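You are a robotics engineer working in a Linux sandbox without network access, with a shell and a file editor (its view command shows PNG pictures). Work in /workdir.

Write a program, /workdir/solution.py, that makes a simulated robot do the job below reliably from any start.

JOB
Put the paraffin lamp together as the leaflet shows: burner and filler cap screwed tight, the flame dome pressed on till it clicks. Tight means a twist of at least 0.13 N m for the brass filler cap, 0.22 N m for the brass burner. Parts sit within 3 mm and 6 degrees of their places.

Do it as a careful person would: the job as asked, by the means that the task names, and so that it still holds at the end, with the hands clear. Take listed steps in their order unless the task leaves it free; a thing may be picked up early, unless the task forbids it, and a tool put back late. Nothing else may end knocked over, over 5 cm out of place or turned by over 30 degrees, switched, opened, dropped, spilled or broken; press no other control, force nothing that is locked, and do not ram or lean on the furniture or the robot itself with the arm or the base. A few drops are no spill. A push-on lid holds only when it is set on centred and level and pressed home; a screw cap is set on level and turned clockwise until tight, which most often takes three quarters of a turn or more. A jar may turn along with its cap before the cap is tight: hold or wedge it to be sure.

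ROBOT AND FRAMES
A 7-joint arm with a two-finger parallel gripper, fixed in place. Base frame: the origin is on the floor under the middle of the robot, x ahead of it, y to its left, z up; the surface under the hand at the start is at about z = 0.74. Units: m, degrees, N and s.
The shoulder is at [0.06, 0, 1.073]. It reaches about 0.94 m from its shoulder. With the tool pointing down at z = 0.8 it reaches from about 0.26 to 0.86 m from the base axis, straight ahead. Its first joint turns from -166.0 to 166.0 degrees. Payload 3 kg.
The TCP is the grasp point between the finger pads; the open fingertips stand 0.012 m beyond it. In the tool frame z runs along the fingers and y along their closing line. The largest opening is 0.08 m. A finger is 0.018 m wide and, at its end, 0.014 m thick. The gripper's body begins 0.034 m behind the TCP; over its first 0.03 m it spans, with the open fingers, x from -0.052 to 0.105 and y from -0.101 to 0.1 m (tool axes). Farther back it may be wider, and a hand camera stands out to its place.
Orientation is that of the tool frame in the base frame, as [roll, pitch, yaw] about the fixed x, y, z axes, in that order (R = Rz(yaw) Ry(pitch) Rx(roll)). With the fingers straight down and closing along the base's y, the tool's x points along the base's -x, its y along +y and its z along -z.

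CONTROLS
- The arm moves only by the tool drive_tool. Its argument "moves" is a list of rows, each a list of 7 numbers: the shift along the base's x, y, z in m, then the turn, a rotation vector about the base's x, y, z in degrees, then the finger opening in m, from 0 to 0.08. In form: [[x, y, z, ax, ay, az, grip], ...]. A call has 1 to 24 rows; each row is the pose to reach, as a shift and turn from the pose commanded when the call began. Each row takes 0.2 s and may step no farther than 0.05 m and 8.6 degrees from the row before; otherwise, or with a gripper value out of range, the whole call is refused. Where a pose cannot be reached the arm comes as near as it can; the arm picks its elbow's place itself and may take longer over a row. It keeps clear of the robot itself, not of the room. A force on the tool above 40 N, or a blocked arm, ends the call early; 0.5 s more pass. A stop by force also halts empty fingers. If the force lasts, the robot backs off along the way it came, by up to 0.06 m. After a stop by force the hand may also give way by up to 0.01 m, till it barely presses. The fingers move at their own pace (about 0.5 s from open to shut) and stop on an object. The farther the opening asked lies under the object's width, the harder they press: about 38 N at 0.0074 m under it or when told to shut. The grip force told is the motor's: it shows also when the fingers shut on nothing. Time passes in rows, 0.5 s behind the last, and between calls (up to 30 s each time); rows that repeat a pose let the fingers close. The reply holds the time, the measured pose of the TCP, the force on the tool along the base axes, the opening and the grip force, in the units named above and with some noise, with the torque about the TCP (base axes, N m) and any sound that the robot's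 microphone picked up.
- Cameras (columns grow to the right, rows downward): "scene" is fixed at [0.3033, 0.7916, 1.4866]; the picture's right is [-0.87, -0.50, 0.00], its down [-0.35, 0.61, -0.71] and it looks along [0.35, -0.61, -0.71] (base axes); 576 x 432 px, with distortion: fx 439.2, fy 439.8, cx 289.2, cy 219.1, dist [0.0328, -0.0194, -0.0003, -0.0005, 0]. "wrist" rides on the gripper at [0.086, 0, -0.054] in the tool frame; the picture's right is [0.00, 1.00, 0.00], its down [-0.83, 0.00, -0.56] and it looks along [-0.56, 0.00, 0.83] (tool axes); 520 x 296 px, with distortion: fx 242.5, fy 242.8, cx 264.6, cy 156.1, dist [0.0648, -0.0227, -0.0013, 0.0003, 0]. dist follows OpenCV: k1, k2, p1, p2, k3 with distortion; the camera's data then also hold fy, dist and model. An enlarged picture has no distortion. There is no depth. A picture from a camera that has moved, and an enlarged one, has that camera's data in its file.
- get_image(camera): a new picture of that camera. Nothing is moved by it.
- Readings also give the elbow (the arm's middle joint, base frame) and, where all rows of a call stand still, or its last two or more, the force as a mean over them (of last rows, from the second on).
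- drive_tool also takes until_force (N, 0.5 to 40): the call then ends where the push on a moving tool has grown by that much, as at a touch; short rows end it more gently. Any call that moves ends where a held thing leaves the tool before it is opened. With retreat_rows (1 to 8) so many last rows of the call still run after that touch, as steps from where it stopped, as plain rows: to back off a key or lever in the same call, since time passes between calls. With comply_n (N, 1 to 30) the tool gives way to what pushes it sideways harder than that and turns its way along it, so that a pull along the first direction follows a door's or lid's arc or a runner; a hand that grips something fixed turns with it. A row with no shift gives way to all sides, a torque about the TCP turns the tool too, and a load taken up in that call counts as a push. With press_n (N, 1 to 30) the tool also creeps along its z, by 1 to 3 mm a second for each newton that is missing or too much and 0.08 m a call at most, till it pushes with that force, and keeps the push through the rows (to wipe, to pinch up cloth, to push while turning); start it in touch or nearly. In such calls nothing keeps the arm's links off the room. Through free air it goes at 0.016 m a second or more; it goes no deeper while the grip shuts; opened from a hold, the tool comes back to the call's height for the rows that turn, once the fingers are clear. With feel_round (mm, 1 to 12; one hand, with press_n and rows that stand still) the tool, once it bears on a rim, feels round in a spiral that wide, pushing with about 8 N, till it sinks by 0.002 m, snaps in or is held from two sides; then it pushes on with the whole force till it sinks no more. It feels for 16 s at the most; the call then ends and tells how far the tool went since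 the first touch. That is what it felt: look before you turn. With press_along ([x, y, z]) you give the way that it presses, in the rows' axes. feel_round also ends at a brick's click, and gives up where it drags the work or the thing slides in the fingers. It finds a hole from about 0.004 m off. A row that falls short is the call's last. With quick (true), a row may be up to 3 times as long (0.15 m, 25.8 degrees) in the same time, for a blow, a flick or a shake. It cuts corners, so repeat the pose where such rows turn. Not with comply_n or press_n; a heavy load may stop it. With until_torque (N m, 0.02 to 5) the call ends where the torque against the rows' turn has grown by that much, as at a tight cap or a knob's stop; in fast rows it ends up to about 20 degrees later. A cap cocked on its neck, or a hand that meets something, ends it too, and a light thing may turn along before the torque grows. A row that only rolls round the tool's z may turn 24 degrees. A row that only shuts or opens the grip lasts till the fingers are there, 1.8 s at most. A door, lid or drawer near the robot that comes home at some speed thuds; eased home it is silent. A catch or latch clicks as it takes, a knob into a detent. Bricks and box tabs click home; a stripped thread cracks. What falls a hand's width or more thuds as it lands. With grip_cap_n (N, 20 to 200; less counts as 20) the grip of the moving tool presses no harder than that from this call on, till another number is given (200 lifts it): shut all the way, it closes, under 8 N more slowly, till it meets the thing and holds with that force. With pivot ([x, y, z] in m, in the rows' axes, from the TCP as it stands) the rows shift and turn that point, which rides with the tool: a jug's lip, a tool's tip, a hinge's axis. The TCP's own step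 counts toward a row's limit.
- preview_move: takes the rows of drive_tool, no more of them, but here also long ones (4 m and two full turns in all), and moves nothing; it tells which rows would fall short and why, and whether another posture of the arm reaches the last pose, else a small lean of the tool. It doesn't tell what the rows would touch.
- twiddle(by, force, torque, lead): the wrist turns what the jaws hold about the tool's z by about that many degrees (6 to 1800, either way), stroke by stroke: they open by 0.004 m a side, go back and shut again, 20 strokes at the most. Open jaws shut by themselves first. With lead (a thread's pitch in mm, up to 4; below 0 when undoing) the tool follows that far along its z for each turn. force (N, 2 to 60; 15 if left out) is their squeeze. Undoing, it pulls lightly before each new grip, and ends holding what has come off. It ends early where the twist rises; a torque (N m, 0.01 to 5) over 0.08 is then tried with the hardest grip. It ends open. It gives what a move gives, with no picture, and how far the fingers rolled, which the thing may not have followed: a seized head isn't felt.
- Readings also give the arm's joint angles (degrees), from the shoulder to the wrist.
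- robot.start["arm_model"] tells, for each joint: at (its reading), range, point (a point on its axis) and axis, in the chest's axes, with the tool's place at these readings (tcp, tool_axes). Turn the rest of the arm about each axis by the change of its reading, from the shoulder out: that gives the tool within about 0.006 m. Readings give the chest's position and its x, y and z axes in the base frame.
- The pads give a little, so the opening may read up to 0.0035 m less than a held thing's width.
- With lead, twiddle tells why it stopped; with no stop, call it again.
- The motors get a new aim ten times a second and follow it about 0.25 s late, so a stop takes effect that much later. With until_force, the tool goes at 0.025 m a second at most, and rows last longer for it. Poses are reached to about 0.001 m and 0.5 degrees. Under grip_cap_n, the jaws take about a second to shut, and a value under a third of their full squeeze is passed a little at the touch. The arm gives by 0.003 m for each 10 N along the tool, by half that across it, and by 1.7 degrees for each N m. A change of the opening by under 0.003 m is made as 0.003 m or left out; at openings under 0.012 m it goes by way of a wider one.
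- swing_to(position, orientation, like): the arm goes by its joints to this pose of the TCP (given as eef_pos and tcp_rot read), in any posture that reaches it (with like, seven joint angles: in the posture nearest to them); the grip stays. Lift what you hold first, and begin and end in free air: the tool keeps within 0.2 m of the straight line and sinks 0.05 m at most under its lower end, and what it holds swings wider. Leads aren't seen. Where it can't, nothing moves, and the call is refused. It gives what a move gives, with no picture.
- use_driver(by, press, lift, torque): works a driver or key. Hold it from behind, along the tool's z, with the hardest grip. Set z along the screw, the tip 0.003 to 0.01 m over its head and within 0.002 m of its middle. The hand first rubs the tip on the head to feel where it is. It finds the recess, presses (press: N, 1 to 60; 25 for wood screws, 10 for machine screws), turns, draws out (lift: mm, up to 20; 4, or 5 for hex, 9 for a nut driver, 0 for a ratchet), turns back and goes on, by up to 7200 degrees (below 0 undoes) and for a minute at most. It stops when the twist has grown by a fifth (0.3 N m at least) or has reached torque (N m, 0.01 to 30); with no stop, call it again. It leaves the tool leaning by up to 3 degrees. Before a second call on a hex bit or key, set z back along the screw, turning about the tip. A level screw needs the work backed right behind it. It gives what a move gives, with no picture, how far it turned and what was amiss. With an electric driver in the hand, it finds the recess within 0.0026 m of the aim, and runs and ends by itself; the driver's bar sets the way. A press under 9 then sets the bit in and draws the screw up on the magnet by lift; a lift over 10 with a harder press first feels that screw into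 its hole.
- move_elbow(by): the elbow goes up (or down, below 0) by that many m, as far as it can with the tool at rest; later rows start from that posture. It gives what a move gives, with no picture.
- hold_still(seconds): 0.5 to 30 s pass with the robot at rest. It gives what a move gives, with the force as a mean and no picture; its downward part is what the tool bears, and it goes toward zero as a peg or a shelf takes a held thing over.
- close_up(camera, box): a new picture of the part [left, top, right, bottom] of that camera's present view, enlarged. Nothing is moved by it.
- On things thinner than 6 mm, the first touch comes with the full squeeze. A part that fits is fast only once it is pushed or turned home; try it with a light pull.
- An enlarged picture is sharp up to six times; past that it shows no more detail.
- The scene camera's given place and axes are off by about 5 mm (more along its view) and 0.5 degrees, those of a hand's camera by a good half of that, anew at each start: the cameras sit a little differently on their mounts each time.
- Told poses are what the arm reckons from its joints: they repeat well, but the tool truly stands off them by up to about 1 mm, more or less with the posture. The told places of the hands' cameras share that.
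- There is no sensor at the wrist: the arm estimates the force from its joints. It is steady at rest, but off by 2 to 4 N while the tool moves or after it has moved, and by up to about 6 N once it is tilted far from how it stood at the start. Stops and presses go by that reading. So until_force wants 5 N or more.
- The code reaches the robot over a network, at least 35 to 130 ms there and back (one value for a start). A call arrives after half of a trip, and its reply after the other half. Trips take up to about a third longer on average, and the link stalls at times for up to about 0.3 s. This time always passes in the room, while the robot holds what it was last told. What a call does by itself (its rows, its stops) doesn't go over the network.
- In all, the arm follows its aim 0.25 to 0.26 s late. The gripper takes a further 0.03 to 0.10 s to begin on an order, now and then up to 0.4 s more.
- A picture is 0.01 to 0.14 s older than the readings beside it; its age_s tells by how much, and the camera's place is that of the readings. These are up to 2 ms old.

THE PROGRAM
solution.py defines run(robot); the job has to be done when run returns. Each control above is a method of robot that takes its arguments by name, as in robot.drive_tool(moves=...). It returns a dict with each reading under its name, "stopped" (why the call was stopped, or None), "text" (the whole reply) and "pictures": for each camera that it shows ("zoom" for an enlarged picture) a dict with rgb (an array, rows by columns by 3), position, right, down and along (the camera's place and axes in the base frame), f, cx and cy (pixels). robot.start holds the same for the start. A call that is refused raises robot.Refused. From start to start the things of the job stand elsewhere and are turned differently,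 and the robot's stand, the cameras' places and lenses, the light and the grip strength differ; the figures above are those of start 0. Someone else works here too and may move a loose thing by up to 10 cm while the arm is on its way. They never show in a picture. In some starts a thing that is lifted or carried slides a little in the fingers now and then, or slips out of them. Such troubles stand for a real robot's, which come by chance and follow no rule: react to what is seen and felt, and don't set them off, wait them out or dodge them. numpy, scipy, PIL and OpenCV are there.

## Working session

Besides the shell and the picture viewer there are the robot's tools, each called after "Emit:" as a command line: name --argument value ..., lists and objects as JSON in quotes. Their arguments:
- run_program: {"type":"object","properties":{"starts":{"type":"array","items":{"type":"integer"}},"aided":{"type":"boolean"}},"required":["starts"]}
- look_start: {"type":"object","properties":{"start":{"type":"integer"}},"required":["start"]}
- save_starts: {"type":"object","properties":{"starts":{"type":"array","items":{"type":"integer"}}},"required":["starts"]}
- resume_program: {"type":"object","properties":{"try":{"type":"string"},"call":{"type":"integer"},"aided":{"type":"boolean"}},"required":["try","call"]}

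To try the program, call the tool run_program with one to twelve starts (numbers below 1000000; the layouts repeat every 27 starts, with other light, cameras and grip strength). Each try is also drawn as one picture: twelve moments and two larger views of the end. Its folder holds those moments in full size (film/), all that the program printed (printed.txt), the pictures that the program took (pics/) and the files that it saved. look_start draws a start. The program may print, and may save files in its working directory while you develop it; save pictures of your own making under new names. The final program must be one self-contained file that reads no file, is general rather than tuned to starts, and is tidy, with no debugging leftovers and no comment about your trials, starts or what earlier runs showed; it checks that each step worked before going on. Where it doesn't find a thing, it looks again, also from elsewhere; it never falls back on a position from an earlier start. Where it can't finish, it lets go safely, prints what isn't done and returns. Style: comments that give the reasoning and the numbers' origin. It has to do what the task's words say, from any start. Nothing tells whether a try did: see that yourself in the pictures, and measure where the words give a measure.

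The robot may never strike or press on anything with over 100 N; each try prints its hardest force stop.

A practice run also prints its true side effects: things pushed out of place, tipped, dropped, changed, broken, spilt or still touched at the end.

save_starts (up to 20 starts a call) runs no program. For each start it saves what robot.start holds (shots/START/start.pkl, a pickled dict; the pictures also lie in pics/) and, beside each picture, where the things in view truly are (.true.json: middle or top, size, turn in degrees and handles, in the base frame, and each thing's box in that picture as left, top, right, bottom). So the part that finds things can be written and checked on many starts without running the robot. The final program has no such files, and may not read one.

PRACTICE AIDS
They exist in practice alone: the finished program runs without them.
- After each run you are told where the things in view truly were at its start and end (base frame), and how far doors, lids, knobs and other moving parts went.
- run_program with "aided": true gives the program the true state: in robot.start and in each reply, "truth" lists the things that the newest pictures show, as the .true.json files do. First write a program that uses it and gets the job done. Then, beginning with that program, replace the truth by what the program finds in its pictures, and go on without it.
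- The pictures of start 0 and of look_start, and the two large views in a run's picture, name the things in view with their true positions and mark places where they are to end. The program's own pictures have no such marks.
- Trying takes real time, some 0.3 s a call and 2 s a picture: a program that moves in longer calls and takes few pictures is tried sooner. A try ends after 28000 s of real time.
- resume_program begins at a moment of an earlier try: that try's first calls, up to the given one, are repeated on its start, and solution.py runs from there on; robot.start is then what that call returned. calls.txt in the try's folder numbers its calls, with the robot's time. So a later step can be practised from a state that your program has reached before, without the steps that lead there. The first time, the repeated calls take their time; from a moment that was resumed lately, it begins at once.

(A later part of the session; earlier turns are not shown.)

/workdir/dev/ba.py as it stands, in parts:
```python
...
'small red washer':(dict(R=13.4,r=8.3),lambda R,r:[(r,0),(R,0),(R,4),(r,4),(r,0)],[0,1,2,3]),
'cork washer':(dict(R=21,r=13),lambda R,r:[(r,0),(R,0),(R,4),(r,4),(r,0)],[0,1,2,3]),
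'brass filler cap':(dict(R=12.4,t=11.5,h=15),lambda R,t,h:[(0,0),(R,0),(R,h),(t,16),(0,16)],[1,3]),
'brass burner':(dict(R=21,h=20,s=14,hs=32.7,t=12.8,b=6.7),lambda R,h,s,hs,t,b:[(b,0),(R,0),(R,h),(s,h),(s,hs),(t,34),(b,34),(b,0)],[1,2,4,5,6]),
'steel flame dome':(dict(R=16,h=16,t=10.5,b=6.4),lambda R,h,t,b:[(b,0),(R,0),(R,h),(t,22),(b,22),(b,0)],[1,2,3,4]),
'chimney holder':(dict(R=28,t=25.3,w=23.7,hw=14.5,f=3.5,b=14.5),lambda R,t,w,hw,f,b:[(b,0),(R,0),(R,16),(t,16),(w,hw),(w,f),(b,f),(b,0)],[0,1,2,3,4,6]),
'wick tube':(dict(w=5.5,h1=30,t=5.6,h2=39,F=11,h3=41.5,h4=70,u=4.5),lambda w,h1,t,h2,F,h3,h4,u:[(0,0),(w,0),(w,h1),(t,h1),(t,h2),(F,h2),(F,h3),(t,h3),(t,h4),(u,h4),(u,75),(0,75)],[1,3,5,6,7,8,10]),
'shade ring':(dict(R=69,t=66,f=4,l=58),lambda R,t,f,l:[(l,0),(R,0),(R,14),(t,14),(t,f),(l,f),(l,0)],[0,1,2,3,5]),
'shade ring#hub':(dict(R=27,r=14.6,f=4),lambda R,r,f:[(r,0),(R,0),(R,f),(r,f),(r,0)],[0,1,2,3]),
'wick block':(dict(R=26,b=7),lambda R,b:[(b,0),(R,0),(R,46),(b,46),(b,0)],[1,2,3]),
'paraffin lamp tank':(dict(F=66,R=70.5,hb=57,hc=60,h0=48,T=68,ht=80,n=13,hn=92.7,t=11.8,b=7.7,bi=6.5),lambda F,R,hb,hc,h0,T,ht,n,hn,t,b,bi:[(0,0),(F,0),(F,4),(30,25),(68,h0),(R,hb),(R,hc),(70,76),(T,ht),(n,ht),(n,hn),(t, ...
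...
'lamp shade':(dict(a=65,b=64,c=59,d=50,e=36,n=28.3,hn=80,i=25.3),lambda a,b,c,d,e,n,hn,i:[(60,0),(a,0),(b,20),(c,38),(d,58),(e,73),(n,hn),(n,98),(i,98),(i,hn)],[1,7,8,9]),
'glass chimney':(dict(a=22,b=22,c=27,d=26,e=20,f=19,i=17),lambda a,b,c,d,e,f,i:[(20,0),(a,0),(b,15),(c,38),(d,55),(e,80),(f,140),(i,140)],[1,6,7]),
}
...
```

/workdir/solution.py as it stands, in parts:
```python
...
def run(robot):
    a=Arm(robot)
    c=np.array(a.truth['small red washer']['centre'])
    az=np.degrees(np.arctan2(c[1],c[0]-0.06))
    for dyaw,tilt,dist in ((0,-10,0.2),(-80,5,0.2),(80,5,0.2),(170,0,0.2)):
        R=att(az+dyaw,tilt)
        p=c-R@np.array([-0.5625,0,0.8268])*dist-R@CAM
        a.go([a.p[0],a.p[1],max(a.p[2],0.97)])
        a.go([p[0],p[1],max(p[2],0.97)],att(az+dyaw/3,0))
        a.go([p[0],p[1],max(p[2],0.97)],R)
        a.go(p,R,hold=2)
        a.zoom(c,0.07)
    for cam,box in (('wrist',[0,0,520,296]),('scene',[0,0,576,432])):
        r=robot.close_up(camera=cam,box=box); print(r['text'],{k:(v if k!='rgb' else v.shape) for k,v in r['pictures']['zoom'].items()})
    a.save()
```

View /workdir/dev/m2.png

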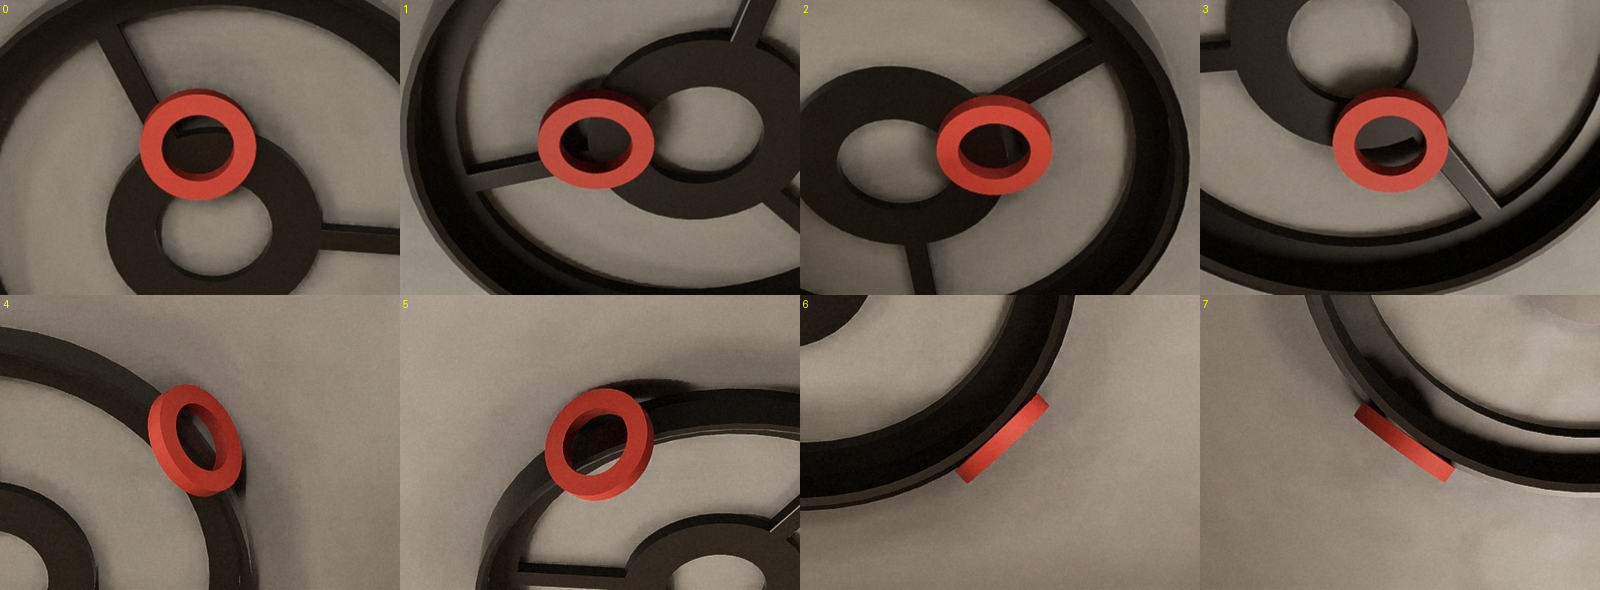

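```bash
mkdir -p /workdir/src; cd /workdir; cat > src/a_shapes.py <<'EOF'
"""Puts the paraffin lamp together in the leaflet's order.

All parts are solids of revolution. They are found and measured by laying their outlines over the
edges in the pictures. Each one is measured on the table, again in the fingers and again on the
lamp, because the fits leave only about 0.7 mm of play and things may be moved or may slide.

Units are m, degrees and N, unless a number is marked as mm.
"""
import itertools

import cv2
import numpy as np
from scipy.spatial.transform import Rotation

MM = 0.001
TABLE = 0.74
UP = np.array([0.0, 0.0, 1.0])


class Trouble(Exception):
    """A step did not work; the text says what was seen or felt."""


def turn(vector):
    """The matrix (or matrices) of a rotation vector in degrees."""
    return Rotation.from_rotvec(np.array(vector, float), degrees=True).as_matrix()


def unit(v):
    return v / np.maximum(np.linalg.norm(v, axis=-1, keepdims=True), 1e-12)


def swing(a, b):
    """The shortest rotation vector, in degrees, that takes the unit vector a to b."""
    axis = np.cross(a, b)
    size = np.linalg.norm(axis)
    if size < 1e-9:
        axis = np.cross(a, np.eye(3)[np.argmin(np.abs(a))])
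    return unit(axis) * np.degrees(np.arctan2(size, a @ b))


def grid(*axes):
    """Every combination of the values given for each column."""
    return np.stack(np.meshgrid(*axes, indexing="ij"), -1).reshape(-1, len(axes)).astype(float)


def span(half, step):
    """Values from -half to half, with 0 among them."""
    count = int(round(half / step))
    return np.arange(-count, count + 1) * step


class Pose:
    """A frame. A part's frame has its origin in the middle of its foot and z up its axis."""

    def __init__(self, p, R=np.eye(3)):
        self.p, self.R = np.array(p, float), R

    def __mul__(self, other):
        return Pose(self.out(other.p), self.R @ other.R)

    def out(self, points):
        return points @ self.R.T + self.p

    def into(self, points):
        return (points - self.p) @ self.R

    def inverse(self):
        return Pose(-self.p @ self.R, self.R.T)

    def moved(self, change, about):
        """Shifted by change[:3] and turned by change[3:], in the axes of the frame `about`."""
        return about * Pose(change[:3], turn(change[3:])) * about.inverse() * self

    @property
    def axis(self):
        return self.R[:, 2]

    @property
    def tilt(self):
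        return np.degrees(np.arccos(np.clip(self.R[2, 2], -1, 1)))


# ---------------------------------------------------------------------------------------------
# The parts

SOFT = False  # marks a corner of a profile that shows no edge of its own


class Shape:
    """A solid of revolution, from the (radius, height) corners of its cross-section in mm."""

    def __init__(self, *loops, glass=False):
        self.glass = glass
        corners = [np.array([c[:2] for c in loop]) * MM for loop in loops]
        self.start = np.vstack(corners)
        self.end = np.vstack([np.roll(c, -1, 0) for c in corners])
        self.circles = [np.array(c) * MM for loop in loops for c in loop if len(c) == 2 and c[0]]
        self.radius, self.height = self.start.max(0)
        self.middle = UP * self.height / 2
        self.reach = np.hypot(self.radius, self.height / 2)
        self.skin = np.vstack([self.ring(r, z, 24)[0] for r, z in self.start])

    @staticmethod
    def ring(r, z, count):
        angle = np.arange(count) * 2 * np.pi / count
        c, s = np.cos(angle), np.sin(angle)
        return np.c_[r * c, r * s, np.full(count, z)], np.c_[-s, c, 0 * c]

    def outline(self, eye):
        """Points and tangents of the edges and side contours that show from eye (own frame)."""
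        pieces = [self.ring(r, z, int(32 + r / MM)) for r, z in self.circles]
        bearing, distance = np.arctan2(eye[1], eye[0]), np.hypot(eye[0], eye[1]) + 1e-9
        spacing = max(1.5 * MM, self.reach / 25)
        for (r0, z0), (r1, z1) in zip(self.start, self.end):
            if z1 <= z0:
                continue
            # A line of sight grazes a cone where it lies in the cone's tangent plane.
            graze = (r0 + (r1 - r0) / (z1 - z0) * (eye[2] - z0)) / distance
            count = int(np.hypot(r1 - r0, z1 - z0) / spacing)
            if abs(graze) > 0.95 or not count:
                continue
            for angle in bearing + np.array([-1, 1]) * np.arccos(graze):
                out = np.array([np.cos(angle), np.sin(angle), 0])
                a, b = out * r0 + UP * z0, out * r1 + UP * z1
                share = (np.arange(count)[:, None] + 0.5) / count
                pieces.append((a + share * (b - a), np.tile(unit(b - a), (count, 1))))
        points, tangents = (np.vstack(piece) for piece in zip(*pieces))
        shown = ~self.hides(points + np.c_[unit(points[:, :2]), 0 * points[:, 2]] * 2e-5, eye)
        return points[shown], tangents[shown]

    def hides(self, points, eye):
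        """Whether this solid lies between each point and the eye (own frame)."""
        if self.glass:
            return np.zeros(len(points), bool)
        way = unit(eye - points)
        (x, y, z), (dx, dy, dz) = (points + way * 0.3 * MM).T[..., None], way.T[..., None]
        (r0, z0), (r1, z1) = self.start.T, self.end.T
        flat = z0 == z1
        rise = np.where(flat, 1, z1 - z0)
        slope = (r1 - r0) / rise
        r = r0 + slope * (z - z0)
        a = dx * dx + dy * dy - (slope * dz) ** 2
        b = x * dx + y * dy - r * slope * dz
        c = x * x + y * y - r * r
        with np.errstate(all="ignore"):
            t = (z0 - z) / dz
            across = np.hypot(x + t * dx, y + t * dy)
            hit = flat & (t > 0) & ((across - r0) * (across - r1) <= 0)
            for sign in (-1, 1):
                t = (sign * np.sqrt(b * b - a * c) - b) / a
                share = (z + t * dz - z0) / rise
                hit |= ~flat & (t > 0) & (share >= 0) & (share <= 1)
        return hit.any(1)


def washer(inner, outer, height):
    return [(inner, 0), (outer, 0), (outer, height), (inner, height)]


class Part:
    """A thing on the table and what is known of its place.

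    seat: height of its foot over the tank's foot on the finished lamp.
    entry: height of its foot where it first meets what it is put over or into.
    width, low: what the fingers span, and how far over its foot their tips stay.
    side: how far from its axis it is gripped. rest: height of its foot over the table.
    These are given in mm; squeeze is in N.
    """

    def __init__(self, name, shape, seat=0, entry=0, width=0, low=0, side=0, rest=0, squeeze=30):
        self.name, self.shape, self.squeeze = name, shape, squeeze
        self.seat, self.entry, self.width, self.low, self.side, self.rest = (
            np.array([seat, entry, width, low, side, rest]) * MM)
        self.pose = None
        self.fitted = False

    @property
    def middle(self):
        return self.pose.out(self.shape.middle)


class Kit:
    """The lamp's parts. Their profiles were measured in enlarged pictures, to about 0.2 mm."""

    def __init__(self):
        self.tank = Part("tank", Shape([
            (0, 0), (65.5, 0), (65.5, 4, SOFT), (30, 25, SOFT), (68, 46, SOFT), (70.5, 60, SOFT),
            (70, 76, SOFT), (68.05, 80), (12.9, 80), (12.9, 92.5), (11.85, 94), (7.7, 94),
            (6.5, 92.7), (6.5, 50, SOFT), (0, 50)]))
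        self.filler = Part("filler neck", Shape([
            (0, 0), (7.8, 0), (7.8, 12.7), (6.6, 14, SOFT), (5.65, 14), (0, 14)]), seat=80)
        self.red = Part("red washer", Shape(washer(8.5, 13.5, 4)),
                        seat=80, entry=94, width=27, low=0.4, squeeze=20)
        self.cap = Part("filler cap", Shape([
            (0, 0), (12.5, 0), (12.5, 15.2, SOFT), (11.85, 16), (0, 16)]),
            seat=84, entry=94, width=25, low=1.8)
        self.wick = Part("wick tube", Shape([
            (0, 0), (5.7, 0), (5.7, 28.3), (5.85, 28.4, SOFT), (5.85, 40.1, SOFT), (10.85, 40.1),
            (10.85, 43.1), (5.85, 43.1), (5.85, 70.2), (4.4, 71, SOFT), (4.4, 75), (0, 75)]),
            seat=54, entry=94, width=11.7, low=46)
        self.cork = Part("cork washer", Shape(washer(13.6, 21, 4)),
                         seat=80, entry=129, width=42, low=0.4, rest=14, squeeze=20)
        self.burner = Part("burner", Shape([
            (13.5, 0, SOFT), (21, 0), (21, 20), (14, 20, SOFT), (14, 32.7), (12.8, 34), (6.7, 34),
            (6.7, 16, SOFT), (13.5, 16, SOFT)]), seat=84, entry=129, width=42, low=3)
        self.ring = Part("shade ring", Shape(
            [(58, 0), (68.9, 0), (68.9, 14), (65.6, 14), (65.6, 3.7, SOFT), (58, 3.7)],
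            washer(14.6, 27, 3.7)), seat=104, entry=129, width=3.3, low=4.7, side=67.25)
        self.holder = Part("chimney holder", Shape([
            (14.7, 0), (28, 0), (28, 16), (25.3, 16), (23.7, 14.4), (23.7, 4, SOFT), (14.7, 4)]),
            seat=108, entry=129, width=56, low=1.8)
        self.dome = Part("flame dome", Shape([
            (14, 0, SOFT), (16.05, 0), (16.05, 15.9), (11, 22), (6.7, 22), (6.7, 14, SOFT),
            (14, 14, SOFT)]), seat=112, entry=129, width=32, low=8.5)
        self.chimney = Part("glass chimney", Shape([
            (20, 0, SOFT), (22.8, 0), (22.2, 15, SOFT), (27.2, 38, SOFT), (25.2, 55, SOFT),
            (19.9, 80, SOFT), (18.95, 140), (16.5, 140)], glass=True),
            seat=112, entry=134, width=38.2, low=113, squeeze=20)
        self.shade = Part("shade", Shape([
            (62, 0, SOFT), (64.9, 0), (63.9, 20, SOFT), (58.5, 38, SOFT), (50.7, 58, SOFT),
            (34, 73, SOFT), (28.5, 77.6), (28.5, 98), (25.3, 98), (25.3, 78)]),
            seat=108, entry=252, width=57, low=79.5)
        self.block = Part("wick block", Shape([
            (6.5, 0, SOFT), (26, 0), (26, 46), (7.55, 46), (6.5, 45, SOFT)]))
        self.order = [self.red, self.cap, self.wick, self.cork, self.burner, self.ring,
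                      self.holder, self.dome, self.chimney, self.shade]
        self.all = [self.tank, self.filler, self.block] + self.order

    def placed(self, but=None):
        """The things whose place is known."""
        return [part for part in self.all if part.pose is not None and part is not but]

EOF
cat > src/b_arm.py <<'EOF'

# ---------------------------------------------------------------------------------------------
# The arm
#
# A stance is the tool's pose as [x, y, z, yaw, lean about x, lean about y]. The lean is taken in
# the yawed frame, so a held part stays upright while the yaw changes, and the yaw is not wrapped,
# so it tells how far the wrist is wound up.

DOWN = np.diag([-1.0, 1.0, -1.0])  # the tool's axes with the fingers down and no yaw
TIP = 0.012                        # the fingertips stand this far beyond the TCP
PAD = 0.009                        # half the side of the square pads
PAD_MIDDLE = np.array([0, 0, TIP - PAD])
OPEN = 0.08


def attitude(stance):
    stance = np.asarray(stance)
    lean = np.concatenate([stance[..., 4:6], 0 * stance[..., :1]], -1)
    return turn(stance[..., 3:4] * UP) @ turn(lean) @ DOWN


def tool_pose(stance):
    return Pose(stance[:3], attitude(stance))


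def raised(stance, by):
    return stance + np.array([0, 0, by, 0, 0, 0])


def hand_boxes(opening):
    """The hand as boxes (low corner, high corner) in the tool frame; the first four are fingers.

    The sizes are from the robot's data and from side pictures of the hand.
    """
    y = opening / 2 / MM
    fingers = [[(-9, y, -6), (9, y + 14, 12)], [(-10.5, y + 8, -34), (10.5, y + 26, -6)]]
    fingers += [[(a[0], -b[1], a[2]), (b[0], -a[1], b[2])] for a, b in fingers]
    rest = [[(-19, -102, -60), (19, 102, -34)], [(-30, -104, -125), (30, 104, -60)],  # body
            [(-53, -14, -80), (-26, 14, -38)],                                       # side box
            [(20, -10, -92), (75, 10, -64)], [(72, -22, -80), (108, 22, -42)]]       # camera
    return np.array(fingers + rest) * MM


def box_skin(boxes, spacing=9 * MM):
    """Points on the faces of the boxes."""
    points = []
    for low, high in boxes:
        inside = grid(*[np.linspace(a, b, int((b - a) / spacing) + 2) for a, b in zip(low, high)])
        points.append(inside[(np.isclose(inside, low) | np.isclose(inside, high)).any(1)])
    return np.vstack(points)


class Linkage:
    """The arm's joints, to tell beforehand what it reaches and where its links will be."""

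    def __init__(self, start):
        model, chest = start["arm_model"], np.array(start["chest position"])
        self.at = np.array(model["at"])
        self.range = np.array(model["range"])
        self.points = np.array(model["point"]) + chest
        self.axes = unit(np.array(model["axis"]))
        self.tool = Pose(np.array(model["tcp"]) + chest,
                         Rotation.from_matrix(np.array(model["tool_axes"]).T).as_matrix())
        self.shoulder = self.points[0]

    def polar(self, p):
        """Bearing and level distance of points from the shoulder."""
        x, y = p[..., 0] - self.shoulder[0], p[..., 1] - self.shoulder[1]
        return np.degrees(np.arctan2(y, x)), np.hypot(x, y)

    def forward(self, angles):
        R, shift = np.tile(np.eye(3), (len(angles), 1, 1)), np.zeros((len(angles), 3))
        points, axes = [], []
        for point, axis, change in zip(self.points, self.axes, (angles - self.at).T):
            points.append(R @ point + shift)
            axes.append(R @ axis)
            R = R @ turn(change[:, None] * axis)
            shift = points[-1] - R @ point
        return np.stack(points, 1), np.stack(axes, 1), R @ self.tool.p + shift, R @ self.tool.R

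    def solve(self, stances):
        """Joint angles with the elbow up, the joints' places, and whether each stance is met."""
        goal = attitude(stances)
        bearing = self.polar(stances)[0]
        angles = np.tile([0.0, 25, 0, 105, 0, 50, 0], (len(stances), 1))
        angles[:, 0], angles[:, 6] = bearing, bearing - stances[:, 3]
        ease = np.array([1, 1, 0.2, 1, 1, 1, 1])  # the third joint swings the elbow aside
        for _ in range(30):
            points, axes, p, R = self.forward(angles)
            # A turn is weighed as the shift that it makes at 0.3 m.
            twist = Rotation.from_matrix(goal @ R.transpose(0, 2, 1)).as_rotvec()
            miss = np.c_[stances[:, :3] - p, 0.3 * twist]
            J = np.concatenate([np.cross(axes, p[:, None] - points), 0.3 * axes], 2) * ease[:, None]
            step = J @ np.linalg.solve(J.transpose(0, 2, 1) @ J + 1e-4 * np.eye(6), miss[..., None])
            step = np.degrees(step[..., 0]) * ease
            angles += step / np.maximum(1, np.abs(step).max(1, keepdims=True) / 20)
            angles[:, 3] = np.maximum(angles[:, 3], 33)  # the arm is straight at 27 degrees
        spare = np.minimum(angles - self.range[:, 0], self.range[:, 1] - angles).min(1)
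        return angles, points, (np.linalg.norm(miss, axis=1) < 0.5 * MM) & (spare > 8)


class Arm:
    """Moves the tool and keeps the newest readings."""

    def __init__(self, robot):
        self.robot = robot
        self.linkage = Linkage(robot.start)
        self.grip = OPEN
        self.held = None     # the part in the fingers
        self.in_hand = None  # its pose in the tool frame
        self.stance = np.zeros(6)
        self.note(robot.start)

    def note(self, reply):
        self.reply = reply
        self.opening, self.joints = reply["opening"], np.array(reply["joint angles"])
        R = Rotation.from_euler("xyz", reply["tcp_rot"], degrees=True).as_matrix()
        self.tool = Pose(reply["eef_pos"], R)
        lean = swing((R @ DOWN)[2], UP)
        level = R @ DOWN @ turn(-lean)
        yaw = np.degrees(np.arctan2(level[1, 0], level[0, 0]))
        wound = self.linkage.polar(self.tool.p)[0] - self.joints[6]
        yaw += 360 * round((wound - yaw) / 360)
        self.stance = np.r_[self.tool.p, yaw, lean[:2]]
        if self.held:
            self.held.pose = self.tool * self.in_hand
        return reply

    def send(self, stances, **options):
        """One call of drive_tool through the given stances."""
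        stances = np.array(stances)
        turns = Rotation.from_matrix(attitude(stances) @ self.tool.R.T).as_rotvec(degrees=True)
        rows = np.c_[stances[:, :3] - self.tool.p, turns, np.full(len(stances), self.grip)]
        return self.note(self.robot.drive_tool(moves=rows.tolist(), **options))

    def follow(self, path, pace=0.04, **options):
        """Goes along the path, easing in and out; pace is the longest row. Tells if it got there."""
        path = np.vstack([self.stance, path])
        steps = np.diff(path, axis=0)
        rows = np.maximum(np.linalg.norm(steps[:, :3], axis=1) / pace,
                          (abs(steps[:, 3]) + np.linalg.norm(steps[:, 4:], axis=1)) / 7.5)
        marks = np.r_[0, np.cumsum(rows + 1e-9)]
        count = int(marks[-1]) + 3
        speed = np.minimum(np.minimum(np.arange(count), np.arange(count)[::-1]) + 1, 3)
        reached = np.cumsum(speed) / speed.sum() * marks[-1]
        stances = np.stack([np.interp(reached, marks, column) for column in path.T], 1)
        for piece in np.array_split(stances, -(-count // 21)):  # under half a turn to a call
            if self.send(piece, **options)["stopped"]:
                return False
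        return True

    def go(self, stance, pace=0.04, **options):
        return self.follow([stance], pace, **options)

    def settle(self, stance):
        """Takes out what is left of a move's error; the fits need better than the usual 1 mm."""
        for _ in range(4):
            miss = stance - self.stance
            if np.linalg.norm(miss[:3]) < 0.2 * MM and np.abs(miss[3:]).max() < 0.3:
                return
            self.go(stance, 0.01)

    def fingers(self, opening, squeeze=200):
        self.grip = float(np.clip(opening, 0, OPEN))
        self.send([self.stance] * 3, grip_cap_n=squeeze)

    def lift_elbow(self):
        """The elbow wanders aside as the tool turns; the plans count on it being up."""
        planned = self.linkage.solve(self.stance[None])[1][0, 3]
        if np.linalg.norm(planned - self.reply["elbow"]) > 0.06:
            self.note(self.robot.move_elbow(by=0.3))

EOF
cat > dev/e4.py <<'EOF'
def run(robot):
    a=Arm(robot)
    def say(t,goal=None):
        r=a.reply
        print(t,r['time'],np.round(a.stance*[1000,1000,1000,1,1,1],1),'' if goal is None else np.round((a.stance-goal)*[1000,1000,1000,1,1,1],1),r['force'],r['moment'],r['joint angles'],r['stopped'],r['opening'])
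    for g in ([0.45,-0.1,0.95,0,0,0],[0.6,0.1,0.95,-90,0,0],[0.7,-0.1,0.95,90,0,0],[0.8,-0.1,0.95,170,0,30],[0.45,-0.15,0.95,90,0,60],[0.45,0.0,0.95,0,0,0]):
        g=np.array(g,float)
        a.go(g); say('go',g)
        q,pts,ok=a.linkage.solve(g[None]); print('   plan',np.round(q[0],1),ok,np.round(pts[0,3],3),a.reply['elbow'])
        a.note(robot.hold_still(seconds=1)); say('   still',g)
        for k in range(3):
            a.send([g]*2); say('   again',g)
        r=a.note(robot.move_elbow(by=0.3)); say('   elbow',g); print('     ',r['elbow'],[l for l in r['text'].split('\n') if ':' not in l or 'elbow' in l])
    g=np.array([0.42,0.1,0.762,0,0,0]); a.go(raised(g,0.1)); a.go(g); say('low',g)
    a.go(raised(g,-0.014),0.001,until_force=5); say('touch',g); print(a.reply['text'])
    a.send([a.stance]*3); say('stay',g)
    a.go(g); say('up',g)
    a.fingers(0,20); say('shut',g);print(a.reply['gripper_force'])
    a.fingers(0.04); say('open',g)
EOF
cat src/a_shapes.py src/b_arm.py dev/e4.py > solution.py
```

```text
(no output)
```

Emit:
run_program --starts '[0]' --aided true

```text
start 0: the program ran to its end; ended at 72 s after 45 calls; force stops 0; side effects: none; picture: runs/008_start0/film.png
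truly, at the start (base frame, m): paraffin lamp tank middle [0.576, 0.15, 0.787], turned -31.0 degrees; small red washer middle [0.79, -0.194, 0.742], turned 175.0 degrees; wick tube middle [0.744, 0.155, 0.777], turned 153.0 degrees; cork washer middle [0.546, -0.006, 0.756], turned -119.0 degrees; shade ring middle [0.819, -0.036, 0.747], turned -170.0 degrees; chimney holder middle [0.506, 0.504, 0.748], turned 43.0 degrees; glass chimney middle [0.768, 0.318, 0.81], turned 162.0 degrees; lamp shade middle [0.572, -0.291, 0.789], turned -150.0 degrees; brass filler cap middle [0.666, -0.118, 0.748], turned -85.0 degrees; brass burner middle [0.676, 0.44, 0.757], turned -138.0 degrees; steel flame dome middle [0.8, 0.166, 0.751], turned 50.0 degrees; wick block middle [0.58, 0.3, 0.763], turned -90.0 degrees; washer board middle [0.533, -0.028, 0.747], turned -119.0 degrees
truly, at the end (base frame, m): paraffin lamp tank middle [0.576, 0.15, 0.787], turned -31.0 degrees; small red washer middle [0.79, -0.194, 0.742], turned 175.0 degrees; wick tube middle [0.744, 0.155, 0.777], turned 153.0 degrees; cork washer middle [0.546, -0.006, 0.756], turned -119.0 degrees; shade ring middle [0.819, -0.036, 0.747], turned -170.0 degrees; chimney holder middle [0.506, 0.504, 0.748], turned 43.0 degrees; glass chimney middle [0.768, 0.318, 0.81], turned 162.0 degrees; lamp shade middle [0.572, -0.291, 0.789], turned -150.0 degrees; brass filler cap middle [0.666, -0.118, 0.748], turned -85.0 degrees; brass burner middle [0.676, 0.44, 0.757], turned -138.0 degrees; steel flame dome middle [0.8, 0.166, 0.751], turned 50.0 degrees; washer board middle [0.533, -0.028, 0.747], turned -119.0 degrees; wick block middle [0.58, 0.3, 0.763], turned -90.0 degrees
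.1 -0.2 -0.1] [-0.1, -0.3, -0.9] [0.08, -0.04, -0.22] [38.3, -20.2, -40.6, 155.5, -20.0, 41.8, 14.5] None 0.08
   again 56.6 [ 4.497e+02  5.000e-01  9.495e+02 -4.000e-01  2.000e-01  2.000e-01] [-0.3  0.5 -0.5 -0.4  0.2  0.2] [1.8, -0.2, -0.6] [0.28, 0.24, -0.14] [38.5, -20.2, -40.8, 155.4, -19.3, 42.0, 14.5] None 0.08
   elbow 57.7 [ 4.497e+02  4.000e-01  9.497e+02 -4.000e-01  3.000e-01  2.000e-01] [-0.3  0.4 -0.3 -0.4  0.3  0.2] [1.4, 0.1, -1.8] [-0.01, 0.31, -0.16] [28.5, -18.0, -30.2, 155.7, -13.3, 40.9, 10.1] None 0.08
      [0.054, -0.0509, 1.396] ['elbow: [0.054, -0.0509, 1.396]']
low 61.0 [ 4.204e+02  9.990e+01  7.615e+02 -0.000e+00 -2.000e-01 -2.000e-01] [ 0.4 -0.1 -0.5 -0.  -0.2 -0.2] [1.2, 0.9, 0.3] [-0.16, 0.08, -0.14] [28.5, 19.1, -6.8, 156.8, 25.2, 4.6, -3.1] None 0.08
touch 64.2 [ 4.200e+02  9.980e+01  7.528e+02  1.000e-01 -1.000e-01  1.000e-01] [ 0.  -0.2 -9.2  0.1 -0.1  0.1] [1.0, 0.4, -1.0] [0.08, 0.0, -0.02] [26.3, 21.0, -4.6, 156.1, 26.0, 3.5, -4.1] stopped in row 13: the force on the tool changed by as much as was asked; the commanded pose now lies on the row's line, as far along as the tool got 0.08
time: 64.2
eef_pos: [0.42, 0.0998, 0.7528]
tcp_rot: [-179.9, -0.1, -179.9]
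force: [1.0, 0.4, -1.0]
moment: [0.08, 0.0, -0.02]
opening: 0.08
gripper_force: 0.0
joint angles: [26.3, 21.0, -4.6, 156.1, 26.0, 3.5, -4.1]
elbow: [0.233, 0.0781, 1.339]
joints allow a turn about the tool's z of: [150.0, -270.0]
chest position: [-0.0001, -0.0, 1.0732]
chest axes: [[1.0, 0.0, 0.0], [0.0, 1.0, 0.0], [0.0, 0.0, 1.0]]
stopped in row 13: the force on the tool changed by as much as was asked; the commanded pose now lies on the row's line, as far along as the tool got
stay 65.3 [ 4.199e+02  9.990e+01  7.528e+02  1.000e-01 -2.000e-01  1.000e-01] [-0.1 -0.1 -9.2  0.1 -0.2  0.1] [0.9, 0.6, -1.2] [0.08, 0.0, -0.02] [26.4, 21.0, -4.7, 156.1, 26.0, 3.5, -4.0] None 0.08
up 66.5 [ 4.202e+02  9.940e+01  7.620e+02  1.000e-01 -2.000e-01 -0.000e+00] [ 0.2 -0.6  0.   0.1 -0.2 -0. ] [0.6, 0.3, -1.7] [0.02, 0.32, -0.15] [28.3, 19.0, -6.9, 156.7, 24.9, 5.0, -3.1] None 0.08
shut 70.6 [ 4.202e+02  9.950e+01  7.618e+02  1.000e-01 -2.000e-01 -0.000e+00] [ 0.2 -0.5 -0.2  0.1 -0.2 -0. ] [0.5, 0.3, -1.8] [0.03, 0.32, -0.15] [28.3, 19.0, -6.9, 156.7, 24.9, 5.0, -3.1] None 0.0
20.1
open 72.0 [ 4.202e+02  9.950e+01  7.618e+02  1.000e-01 -2.000e-01 -0.000e+00] [ 0.2 -0.5 -0.2  0.1 -0.2 -0. ] [0.6, 0.4, -1.7] [0.02, 0.32, -0.15] [28.3, 19.0, -6.9, 156.7, 24.9, 5.0, -3.1] None 0.0401
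```

```bash
cd /workdir; cat runs/008_start0/printed.txt | sed 's/  */ /g'
```

```text
go 2.5 [ 4.496e+02 -1.009e+02 9.501e+02 0.000e+00 1.000e-01 0.000e+00] [-0.4 -0.9 0.1 0. 0.1 0. ] [0.5, 1.4, -0.5] [-0.12, 0.15, -0.32] [9.9, -15.0, -25.6, 153.7, -9.8, 40.4, -7.3] None 0.08
 plan [-14.4 -13.6 0. 153.9 -0. 39.7 -14.4] [ True] [ 6.6e-02 -1.0e-03 1.4e+00] [0.0561, -0.037, 1.3971]
 still 4.1 [ 449.6 -100.5 950.3 0. -0. 0. ] [-0.4 -0.5 0.3 0. -0. 0. ] [0.5, 1.5, -0.5] [-0.12, 0.14, -0.32] [9.9, -15.1, -25.5, 153.8, -9.9, 40.3, -7.2] None 0.08
 again 5.0 [450.6 -98.9 950. 0. -0. 0. ] [ 0.6 1.1 0. 0. -0. 0. ] [0.2, -0.4, -0.4] [0.1, 0.01, -0.25] [10.1, -14.9, -25.3, 153.7, -9.8, 40.2, -7.0] None 0.08
 again 6.0 [ 450. -100.4 949.8 0. -0. 0. ] [ 0. -0.4 -0.2 0. -0. 0. ] [0.0, 0.0, -0.4] [-0.04, -0.01, -0.26] [10.0, -14.9, -25.5, 153.7, -9.8, 40.2, -7.2] None 0.08
 again 6.9 [ 450.1 -100.4 949.7 0. -0. 0. ] [ 0.1 -0.4 -0.3 0. -0. 0. ] [0.1, 0.0, -0.4] [-0.05, -0.01, -0.25] [10.0, -14.9, -25.5, 153.7, -9.8, 40.2, -7.2] None 0.08
 elbow 7.8 [ 450.1 -100.4 949.7 0. -0. 0. ] [ 0.1 -0.4 -0.3 0. -0. 0. ] [0.0, 0.0, -0.4] [-0.04, -0.01, -0.26] [10.0, -14.9, -25.5, 153.7, -9.8, 40.2, -7.2] None 0.08
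 [0.057, -0.0371, 1.398] ['elbow: [0.057, -0.0371, 1.398]']
go 11.3 [ 6.003e+02 1.006e+02 9.503e+02 -9.010e+01 2.000e-01 -2.000e-01] [ 0.3 0.6 0.3 -0.1 0.2 -0.2] [-0.2, -1.0, -1.2] [0.06, 0.02, -0.24] [19.1, 9.4, -8.6, 126.0, 1.7, 44.6, 99.6] None 0.08
 plan [ 10.5 9.3 0. 126. -0. 44.7 100.5] [ True] [0.19 0.024 1.372] [0.189, 0.0322, 1.372]
 still 12.9 [ 6.002e+02 1.004e+02 9.503e+02 -9.000e+01 2.000e-01 -2.000e-01] [ 0.2 0.4 0.3 0. 0.2 -0.2] [-0.2, -1.0, -1.2] [0.07, 0.02, -0.23] [19.1, 9.3, -8.6, 126.1, 1.7, 44.6, 99.4] None 0.08
 again 13.8 [ 5.994e+02 9.980e+01 9.500e+02 -9.000e+01 0.000e+00 3.000e-01] [-0.6 -0.2 0. -0. 0. 0.3] [0.6, 0.5, -1.4] [-0.05, 0.1, -0.21] [18.9, 9.2, -8.6, 126.1, 2.4, 44.8, 98.8] None 0.08
 again 14.8 [ 6.002e+02 1.004e+02 9.501e+02 -9.000e+01 -1.000e-01 3.000e-01] [ 0.2 0.4 0.1 0. -0.1 0.3] [0.3, 0.7, -0.7] [-0.07, 0.08, -0.25] [18.9, 9.4, -8.5, 125.9, 2.4, 44.8, 98.8] None 0.08
 again 15.7 [ 6.002e+02 1.001e+02 9.502e+02 -9.000e+01 -2.000e-01 -4.000e-01] [ 0.2 0.1 0.2 -0. -0.2 -0.4] [0.1, 0.8, -1.4] [-0.12, -0.02, -0.16] [19.1, 9.5, -8.7, 125.7, 1.5, 45.3, 99.6] None 0.08
 elbow 16.6 [ 6.002e+02 1.001e+02 9.503e+02 -9.000e+01 -2.000e-01 -4.000e-01] [ 0.2 0.1 0.3 -0. -0.2 -0.4] [0.2, 0.8, -1.3] [-0.12, -0.01, -0.17] [19.1, 9.5, -8.7, 125.7, 1.5, 45.2, 99.6] None 0.08
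 [0.1892, 0.0321, 1.371] ['elbow: [0.1892, 0.0321, 1.371]']
go 23.1 [ 7.006e+02 -1.000e+02 9.498e+02 8.990e+01 2.000e-01 0.000e+00] [ 0.6 0. -0.2 -0.1 0.2 0. ] [0.6, 2.0, -0.2] [-0.18, -0.01, -0.18] [-12.2, 24.6, 3.7, 103.0, -1.9, 52.6, -97.5] None 0.08
 plan [ -8.9 24.4 0. 103.3 -0. 52.3 -98.9] [ True] [ 0.263 -0.032 1.327] [0.2633, -0.039, 1.3259]
 still 24.6 [ 7.004e+02 -9.950e+01 9.499e+02 8.970e+01 2.000e-01 -1.000e-01] [ 0.4 0.5 -0.1 -0.3 0.2 -0.1] [0.6, 2.6, -0.1] [-0.26, 0.04, -0.24] [-12.2, 24.6, 3.7, 103.1, -1.9, 52.6, -97.4] None 0.08
 again 25.6 [ 6.996e+02 -1.002e+02 9.499e+02 9.020e+01 2.000e-01 -1.000e-01] [-0.4 -0.2 -0.1 0.2 0.2 -0.1] [0.2, 2.7, -0.8] [-0.21, 0.1, -0.21] [-12.3, 24.4, 3.8, 103.3, -1.9, 52.5, -97.9] None 0.08
 again 26.5 [ 7.004e+02 -9.960e+01 9.499e+02 9.020e+01 2.000e-01 -1.000e-01] [ 0.4 0.4 -0.1 0.2 0.2 -0.1] [-0.1, 1.4, -0.8] [-0.22, 0.05, -0.15] [-12.2, 24.6, 3.8, 103.1, -2.0, 52.6, -97.8] None 0.08
 again 27.4 [ 6.999e+02 -1.005e+02 9.499e+02 8.970e+01 -5.000e-01 1.000e-01] [-0.1 -0.5 -0.1 -0.3 -0.5 0.1] [-0.3, 1.1, -1.0] [-0.11, -0.03, -0.18] [-12.2, 24.2, 3.7, 103.9, -2.0, 51.5, -97.4] None 0.08
 elbow 28.3 [ 6.999e+02 -1.005e+02 9.497e+02 8.970e+01 -5.000e-01 1.000e-01] [-0.1 -0.5 -0.3 -0.3 -0.5 0.1] [-0.2, 1.2, -1.0] [-0.11, -0.03, -0.18] [-12.2, 24.2, 3.7, 103.9, -2.0, 51.5, -97.4] None 0.08
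 [0.2609, -0.038, 1.3271] ['elbow: [0.2609, -0.038, 1.3271]']
go 32.2 [ 8.000e+02 -1.004e+02 9.499e+02 1.702e+02 3.000e-01 3.030e+01] [ 0. -0.4 -0.1 0.2 0.3 0.3] [-1.3, -0.7, -1.4] [0.07, -0.28, -0.24] [-22.5, 33.1, 15.0, 102.0, -25.9, 16.8, -159.4] None 0.08
 plan [ -7.6 31.9 -0.2 103. -3.8 15.2 -174.4] [ True] [ 0.295 -0.032 1.298] [0.2891, -0.072, 1.2939]
 still 33.8 [ 7.997e+02 -1.002e+02 9.508e+02 1.702e+02 3.000e-01 3.030e+01] [-0.3 -0.2 0.8 0.2 0.3 0.3] [-0.4, -0.7, -2.0] [0.09, -0.21, -0.24] [-22.6, 33.0, 15.0, 102.2, -25.9, 16.8, -159.3] None 0.08
 again 34.7 [ 8.006e+02 -9.950e+01 9.497e+02 1.700e+02 -1.000e-01 3.000e+01] [ 0.6 0.5 -0.3 0. -0.1 0. ] [0.3, -0.8, -1.5] [-0.08, -0.07, -0.12] [-23.0, 33.3, 15.6, 101.8, -25.3, 17.2, -159.8] None 0.08
 again 35.7 [ 7.999e+02 -1.001e+02 9.498e+02 1.700e+02 -1.000e-01 3.000e+01] [-0.1 -0.1 -0.2 0. -0.1 0. ] [0.6, -0.7, -1.4] [-0.07, -0.06, -0.16] [-23.1, 33.2, 15.6, 102.0, -25.3, 17.1, -159.9] None 0.08
 again 36.6 [ 7.997e+02 -1.008e+02 9.507e+02 1.698e+02 1.000e-01 2.980e+01] [-0.3 -0.8 0.7 -0.2 0.1 -0.2] [-0.5, 0.1, -1.5] [-0.08, -0.26, -0.06] [-22.8, 33.1, 15.3, 101.8, -25.4, 17.6, -159.4] None 0.08
 elbow 37.5 [ 7.997e+02 -1.008e+02 9.506e+02 1.698e+02 1.000e-01 2.970e+01] [-0.3 -0.8 0.6 -0.2 0.1 -0.3] [-0.5, 0.2, -1.5] [-0.09, -0.25, -0.06] [-22.8, 33.1, 15.3, 101.8, -25.4, 17.6, -159.4] None 0.08
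 [0.2889, -0.0721, 1.294] ['elbow: [0.2889, -0.0721, 1.294]']
go 41.4 [ 4.502e+02 -1.488e+02 9.495e+02 9.000e+01 -1.000e-01 6.030e+01] [ 0.2 1.2 -0.5 0. -0.1 0.3] [0.1, 3.5, -1.9] [-0.08, -0.23, -0.07] [42.8, -4.9, -43.3, 151.1, -75.5, 67.8, -35.4] None 0.08
 plan [ -0.5 -3.8 -0.5 151.2 -73.6 64.6 -36.6] [ True] [ 1.210e-01 -1.000e-03 1.394e+00] [0.1219, -0.019, 1.3931]
 still 43.0 [ 4.502e+02 -1.491e+02 9.495e+02 9.010e+01 -1.000e-01 6.030e+01] [ 0.2 0.9 -0.5 0.1 -0.1 0.3] [-0.1, 3.6, -2.2] [-0.15, -0.23, -0.05] [42.8, -4.9, -43.3, 151.0, -75.4, 67.8, -35.5] None 0.08
 again 43.9 [ 4.498e+02 -1.506e+02 9.507e+02 9.020e+01 3.000e-01 5.990e+01] [-0.2 -0.6 0.7 0.2 0.3 -0.1] [0.5, 3.9, -2.8] [-0.38, -0.2, -0.05] [42.6, -5.4, -43.4, 151.1, -75.4, 67.7, -36.2] None 0.08
 again 44.9 [ 4.507e+02 -1.500e+02 9.495e+02 8.990e+01 -2.000e-01 5.960e+01] [ 0.7 0. -0.5 -0.1 -0.2 -0.4] [0.3, 3.0, -2.3] [-0.29, -0.06, -0.04] [42.5, -5.3, -43.5, 151.0, -75.5, 67.3, -35.8] None 0.08
 again 45.8 [ 4.494e+02 -1.495e+02 9.494e+02 8.960e+01 -1.000e-01 6.030e+01] [-0.6 0.5 -0.6 -0.4 -0.1 0.3] [0.1, 2.9, -1.8] [-0.28, 0.01, 0.1] [42.7, -4.8, -43.2, 150.9, -75.0, 68.0, -35.5] None 0.08
 elbow 46.6 [ 4.494e+02 -1.495e+02 9.494e+02 8.960e+01 -1.000e-01 6.030e+01] [-0.6 0.5 -0.6 -0.4 -0.1 0.3] [-0.1, 2.9, -1.6] [-0.28, -0.01, 0.1] [42.7, -4.8, -43.2, 150.9, -75.0, 68.0, -35.5] None 0.08
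 [0.123, -0.0191, 1.3929] ['elbow: [0.123, -0.0191, 1.3929]']
go 52.1 [ 4.501e+02 -1.100e+00 9.497e+02 1.000e-01 2.000e-01 1.000e-01] [ 0.1 -1.1 -0.3 0.1 0.2 0.1] [-0.2, 0.2, -1.5] [-0.02, 0.05, -0.2] [38.5, -20.2, -41.1, 155.4, -19.5, 41.9, 14.0] None 0.08
 plan [ 0. -15.8 0. 156.1 -0. 39.7 0. ] [ True] [0.053 0. 1.4 ] [0.054, -0.0741, 1.391]
 still 53.7 [ 4.498e+02 -7.000e-01 9.497e+02 2.000e-01 2.000e-01 2.000e-01] [-0.2 -0.7 -0.3 0.2 0.2 0.2] [0.4, -0.2, -2.0] [0.06, 0.14, -0.26] [38.6, -20.2, -41.0, 155.4, -19.5, 42.0, 13.9] None 0.08
 again 54.6 [ 4.498e+02 4.000e-01 9.498e+02 1.000e-01 -2.000e-01 -1.000e-01] [-0.2 0.4 -0.2 0.1 -0.2 -0.1] [0.1, -0.7, -1.4] [0.14, -0.03, -0.26] [38.4, -20.2, -40.5, 155.6, -20.0, 41.8, 14.7] None 0.08
 again 55.7 [ 4.504e+02 -3.000e-01 9.498e+02 1.000e-01 -2.000e-01 -1.000e-01] [ 0.4 -0.3 -0.2 0.1 -0.2 -0.1] [-0.1, -0.3, -0.9] [0.08, -0.04, -0.22] [38.3, -20.2, -40.6, 155.5, -20.0, 41.8, 14.5] None 0.08
 again 56.6 [ 4.497e+02 5.000e-01 9.495e+02 -4.000e-01 2.000e-01 2.000e-01] [-0.3 0.5 -0.5 -0.4 0.2 0.2] [1.8, -0.2, -0.6] [0.28, 0.24, -0.14] [38.5, -20.2, -40.8, 155.4, -19.3, 42.0, 14.5] None 0.08
 elbow 57.7 [ 4.497e+02 4.000e-01 9.497e+02 -4.000e-01 3.000e-01 2.000e-01] [-0.3 0.4 -0.3 -0.4 0.3 0.2] [1.4, 0.1, -1.8] [-0.01, 0.31, -0.16] [28.5, -18.0, -30.2, 155.7, -13.3, 40.9, 10.1] None 0.08
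 [0.054, -0.0509, 1.396] ['elbow: [0.054, -0.0509, 1.396]']
low 61.0 [ 4.204e+02 9.990e+01 7.615e+02 -0.000e+00 -2.000e-01 -2.000e-01] [ 0.4 -0.1 -0.5 -0. -0.2 -0.2] [1.2, 0.9, 0.3] [-0.16, 0.08, -0.14] [28.5, 19.1, -6.8, 156.8, 25.2, 4.6, -3.1] None 0.08
touch 64.2 [ 4.200e+02 9.980e+01 7.528e+02 1.000e-01 -1.000e-01 1.000e-01] [ 0. -0.2 -9.2 0.1 -0.1 0.1] [1.0, 0.4, -1.0] [0.08, 0.0, -0.02] [26.3, 21.0, -4.6, 156.1, 26.0, 3.5, -4.1] stopped in row 13: the force on the tool changed by as much as was asked; the commanded pose now lies on the row's line, as far along as the tool got 0.08
time: 64.2
eef_pos: [0.42, 0.0998, 0.7528]
tcp_rot: [-179.9, -0.1, -179.9]
force: [1.0, 0.4, -1.0]
moment: [0.08, 0.0, -0.02]
opening: 0.08
gripper_force: 0.0
joint angles: [26.3, 21.0, -4.6, 156.1, 26.0, 3.5, -4.1]
elbow: [0.233, 0.0781, 1.339]
joints allow a turn about the tool's z of: [150.0, -270.0]
chest position: [-0.0001, -0.0, 1.0732]
chest axes: [[1.0, 0.0, 0.0], [0.0, 1.0, 0.0], [0.0, 0.0, 1.0]]
stopped in row 13: the force on the tool changed by as much as was asked; the commanded pose now lies on the row's line, as far along as the tool got
stay 65.3 [ 4.199e+02 9.990e+01 7.528e+02 1.000e-01 -2.000e-01 1.000e-01] [-0.1 -0.1 -9.2 0.1 -0.2 0.1] [0.9, 0.6, -1.2] [0.08, 0.0, -0.02] [26.4, 21.0, -4.7, 156.1, 26.0, 3.5, -4.0] None 0.08
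up 66.5 [ 4.202e+02 9.940e+01 7.620e+02 1.000e-01 -2.000e-01 -0.000e+00] [ 0.2 -0.6 0. 0.1 -0.2 -0. ] [0.6, 0.3, -1.7] [0.02, 0.32, -0.15] [28.3, 19.0, -6.9, 156.7, 24.9, 5.0, -3.1] None 0.08
shut 70.6 [ 4.202e+02 9.950e+01 7.618e+02 1.000e-01 -2.000e-01 -0.000e+00] [ 0.2 -0.5 -0.2 0.1 -0.2 -0. ] [0.5, 0.3, -1.8] [0.03, 0.32, -0.15] [28.3, 19.0, -6.9, 156.7, 24.9, 5.0, -3.1] None 0.0
20.1
open 72.0 [ 4.202e+02 9.950e+01 7.618e+02 1.000e-01 -2.000e-01 -0.000e+00] [ 0.2 -0.5 -0.2 0.1 -0.2 -0. ] [0.6, 0.4, -1.7] [0.02, 0.32, -0.15] [28.3, 19.0, -6.9, 156.7, 24.9, 5.0, -3.1] None 0.0401
```

```bash
cd /workdir; python3 - <<'EOF'
s=open('src/b_arm.py').read()
old=s[s.index("    def send(self"):s.index("    def follow(self")]
new='''    def send(self, stances, **options):
        """One call of drive_tool through the given stances.

        Rows count from the commanded pose, which the measured one only hunts around.
        """
        stances, start = np.array(stances), self.aim
        turns = Rotation.from_matrix(attitude(stances) @ attitude(start).T).as_rotvec(degrees=True)
        rows = np.c_[stances[:, :3] - start[:3], turns, np.full(len(stances), self.grip)]
        reply = self.note(self.robot.drive_tool(moves=rows.tolist(), **options))
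        self.aim = stances[-1]
        return reply

'''
s=s.replace(old,new).replace("        self.stance = np.zeros(6)\n        self.note(robot.start)\n","        self.note(robot.start)\n        self.aim = self.stance\n").replace("path = np.vstack([self.stance, path])","path = np.vstack([self.aim, path])").replace("self.send([self.stance] * 3","self.send([self.aim] * 3")
open('src/b_arm.py','w').write(s)
EOF
cat > dev/e4.py <<'EOF'
def run(robot):
    np.set_printoptions(suppress=True,precision=1)
    a=Arm(robot)
    def say(t,goal):
        r=a.reply
        print(t,(a.stance-goal)*[1000,1000,1000,1,1,1],r['stopped'] or '',end=' ')
    for g in ([0.45,-0.1,0.95,0,0,0],[0.6,0.1,0.95,-90,0,0],[0.7,-0.1,0.95,90,0,0],[0.8,-0.1,0.95,170,0,30],[0.45,-0.15,0.95,90,0,60],[0.45,0.0,0.95,0,0,0],[0.75,0.1,0.95,0,0,0],[0.65,0.3,0.95,0,0,0]):
        g=np.array(g,float)
        a.go(raised(g,0.03)); say('\ngo',a.aim)
        a.go(raised(g,0.015),0.01); say('near',a.aim)
        for k in range(3):
            a.send([a.aim]*3); say('\n  hold' if k==0 else '',a.aim)
        for k in range(4):
            a.go(raised(a.aim,-0.004),0.001); say('\n  slow' if k==0 else '',a.aim)
        for k in range(3):
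            a.send([a.aim]*3); say('\n  hold' if k==0 else '',a.aim)
EOF
cat src/a_shapes.py src/b_arm.py dev/e4.py > solution.py
```

```text
(no output)
```

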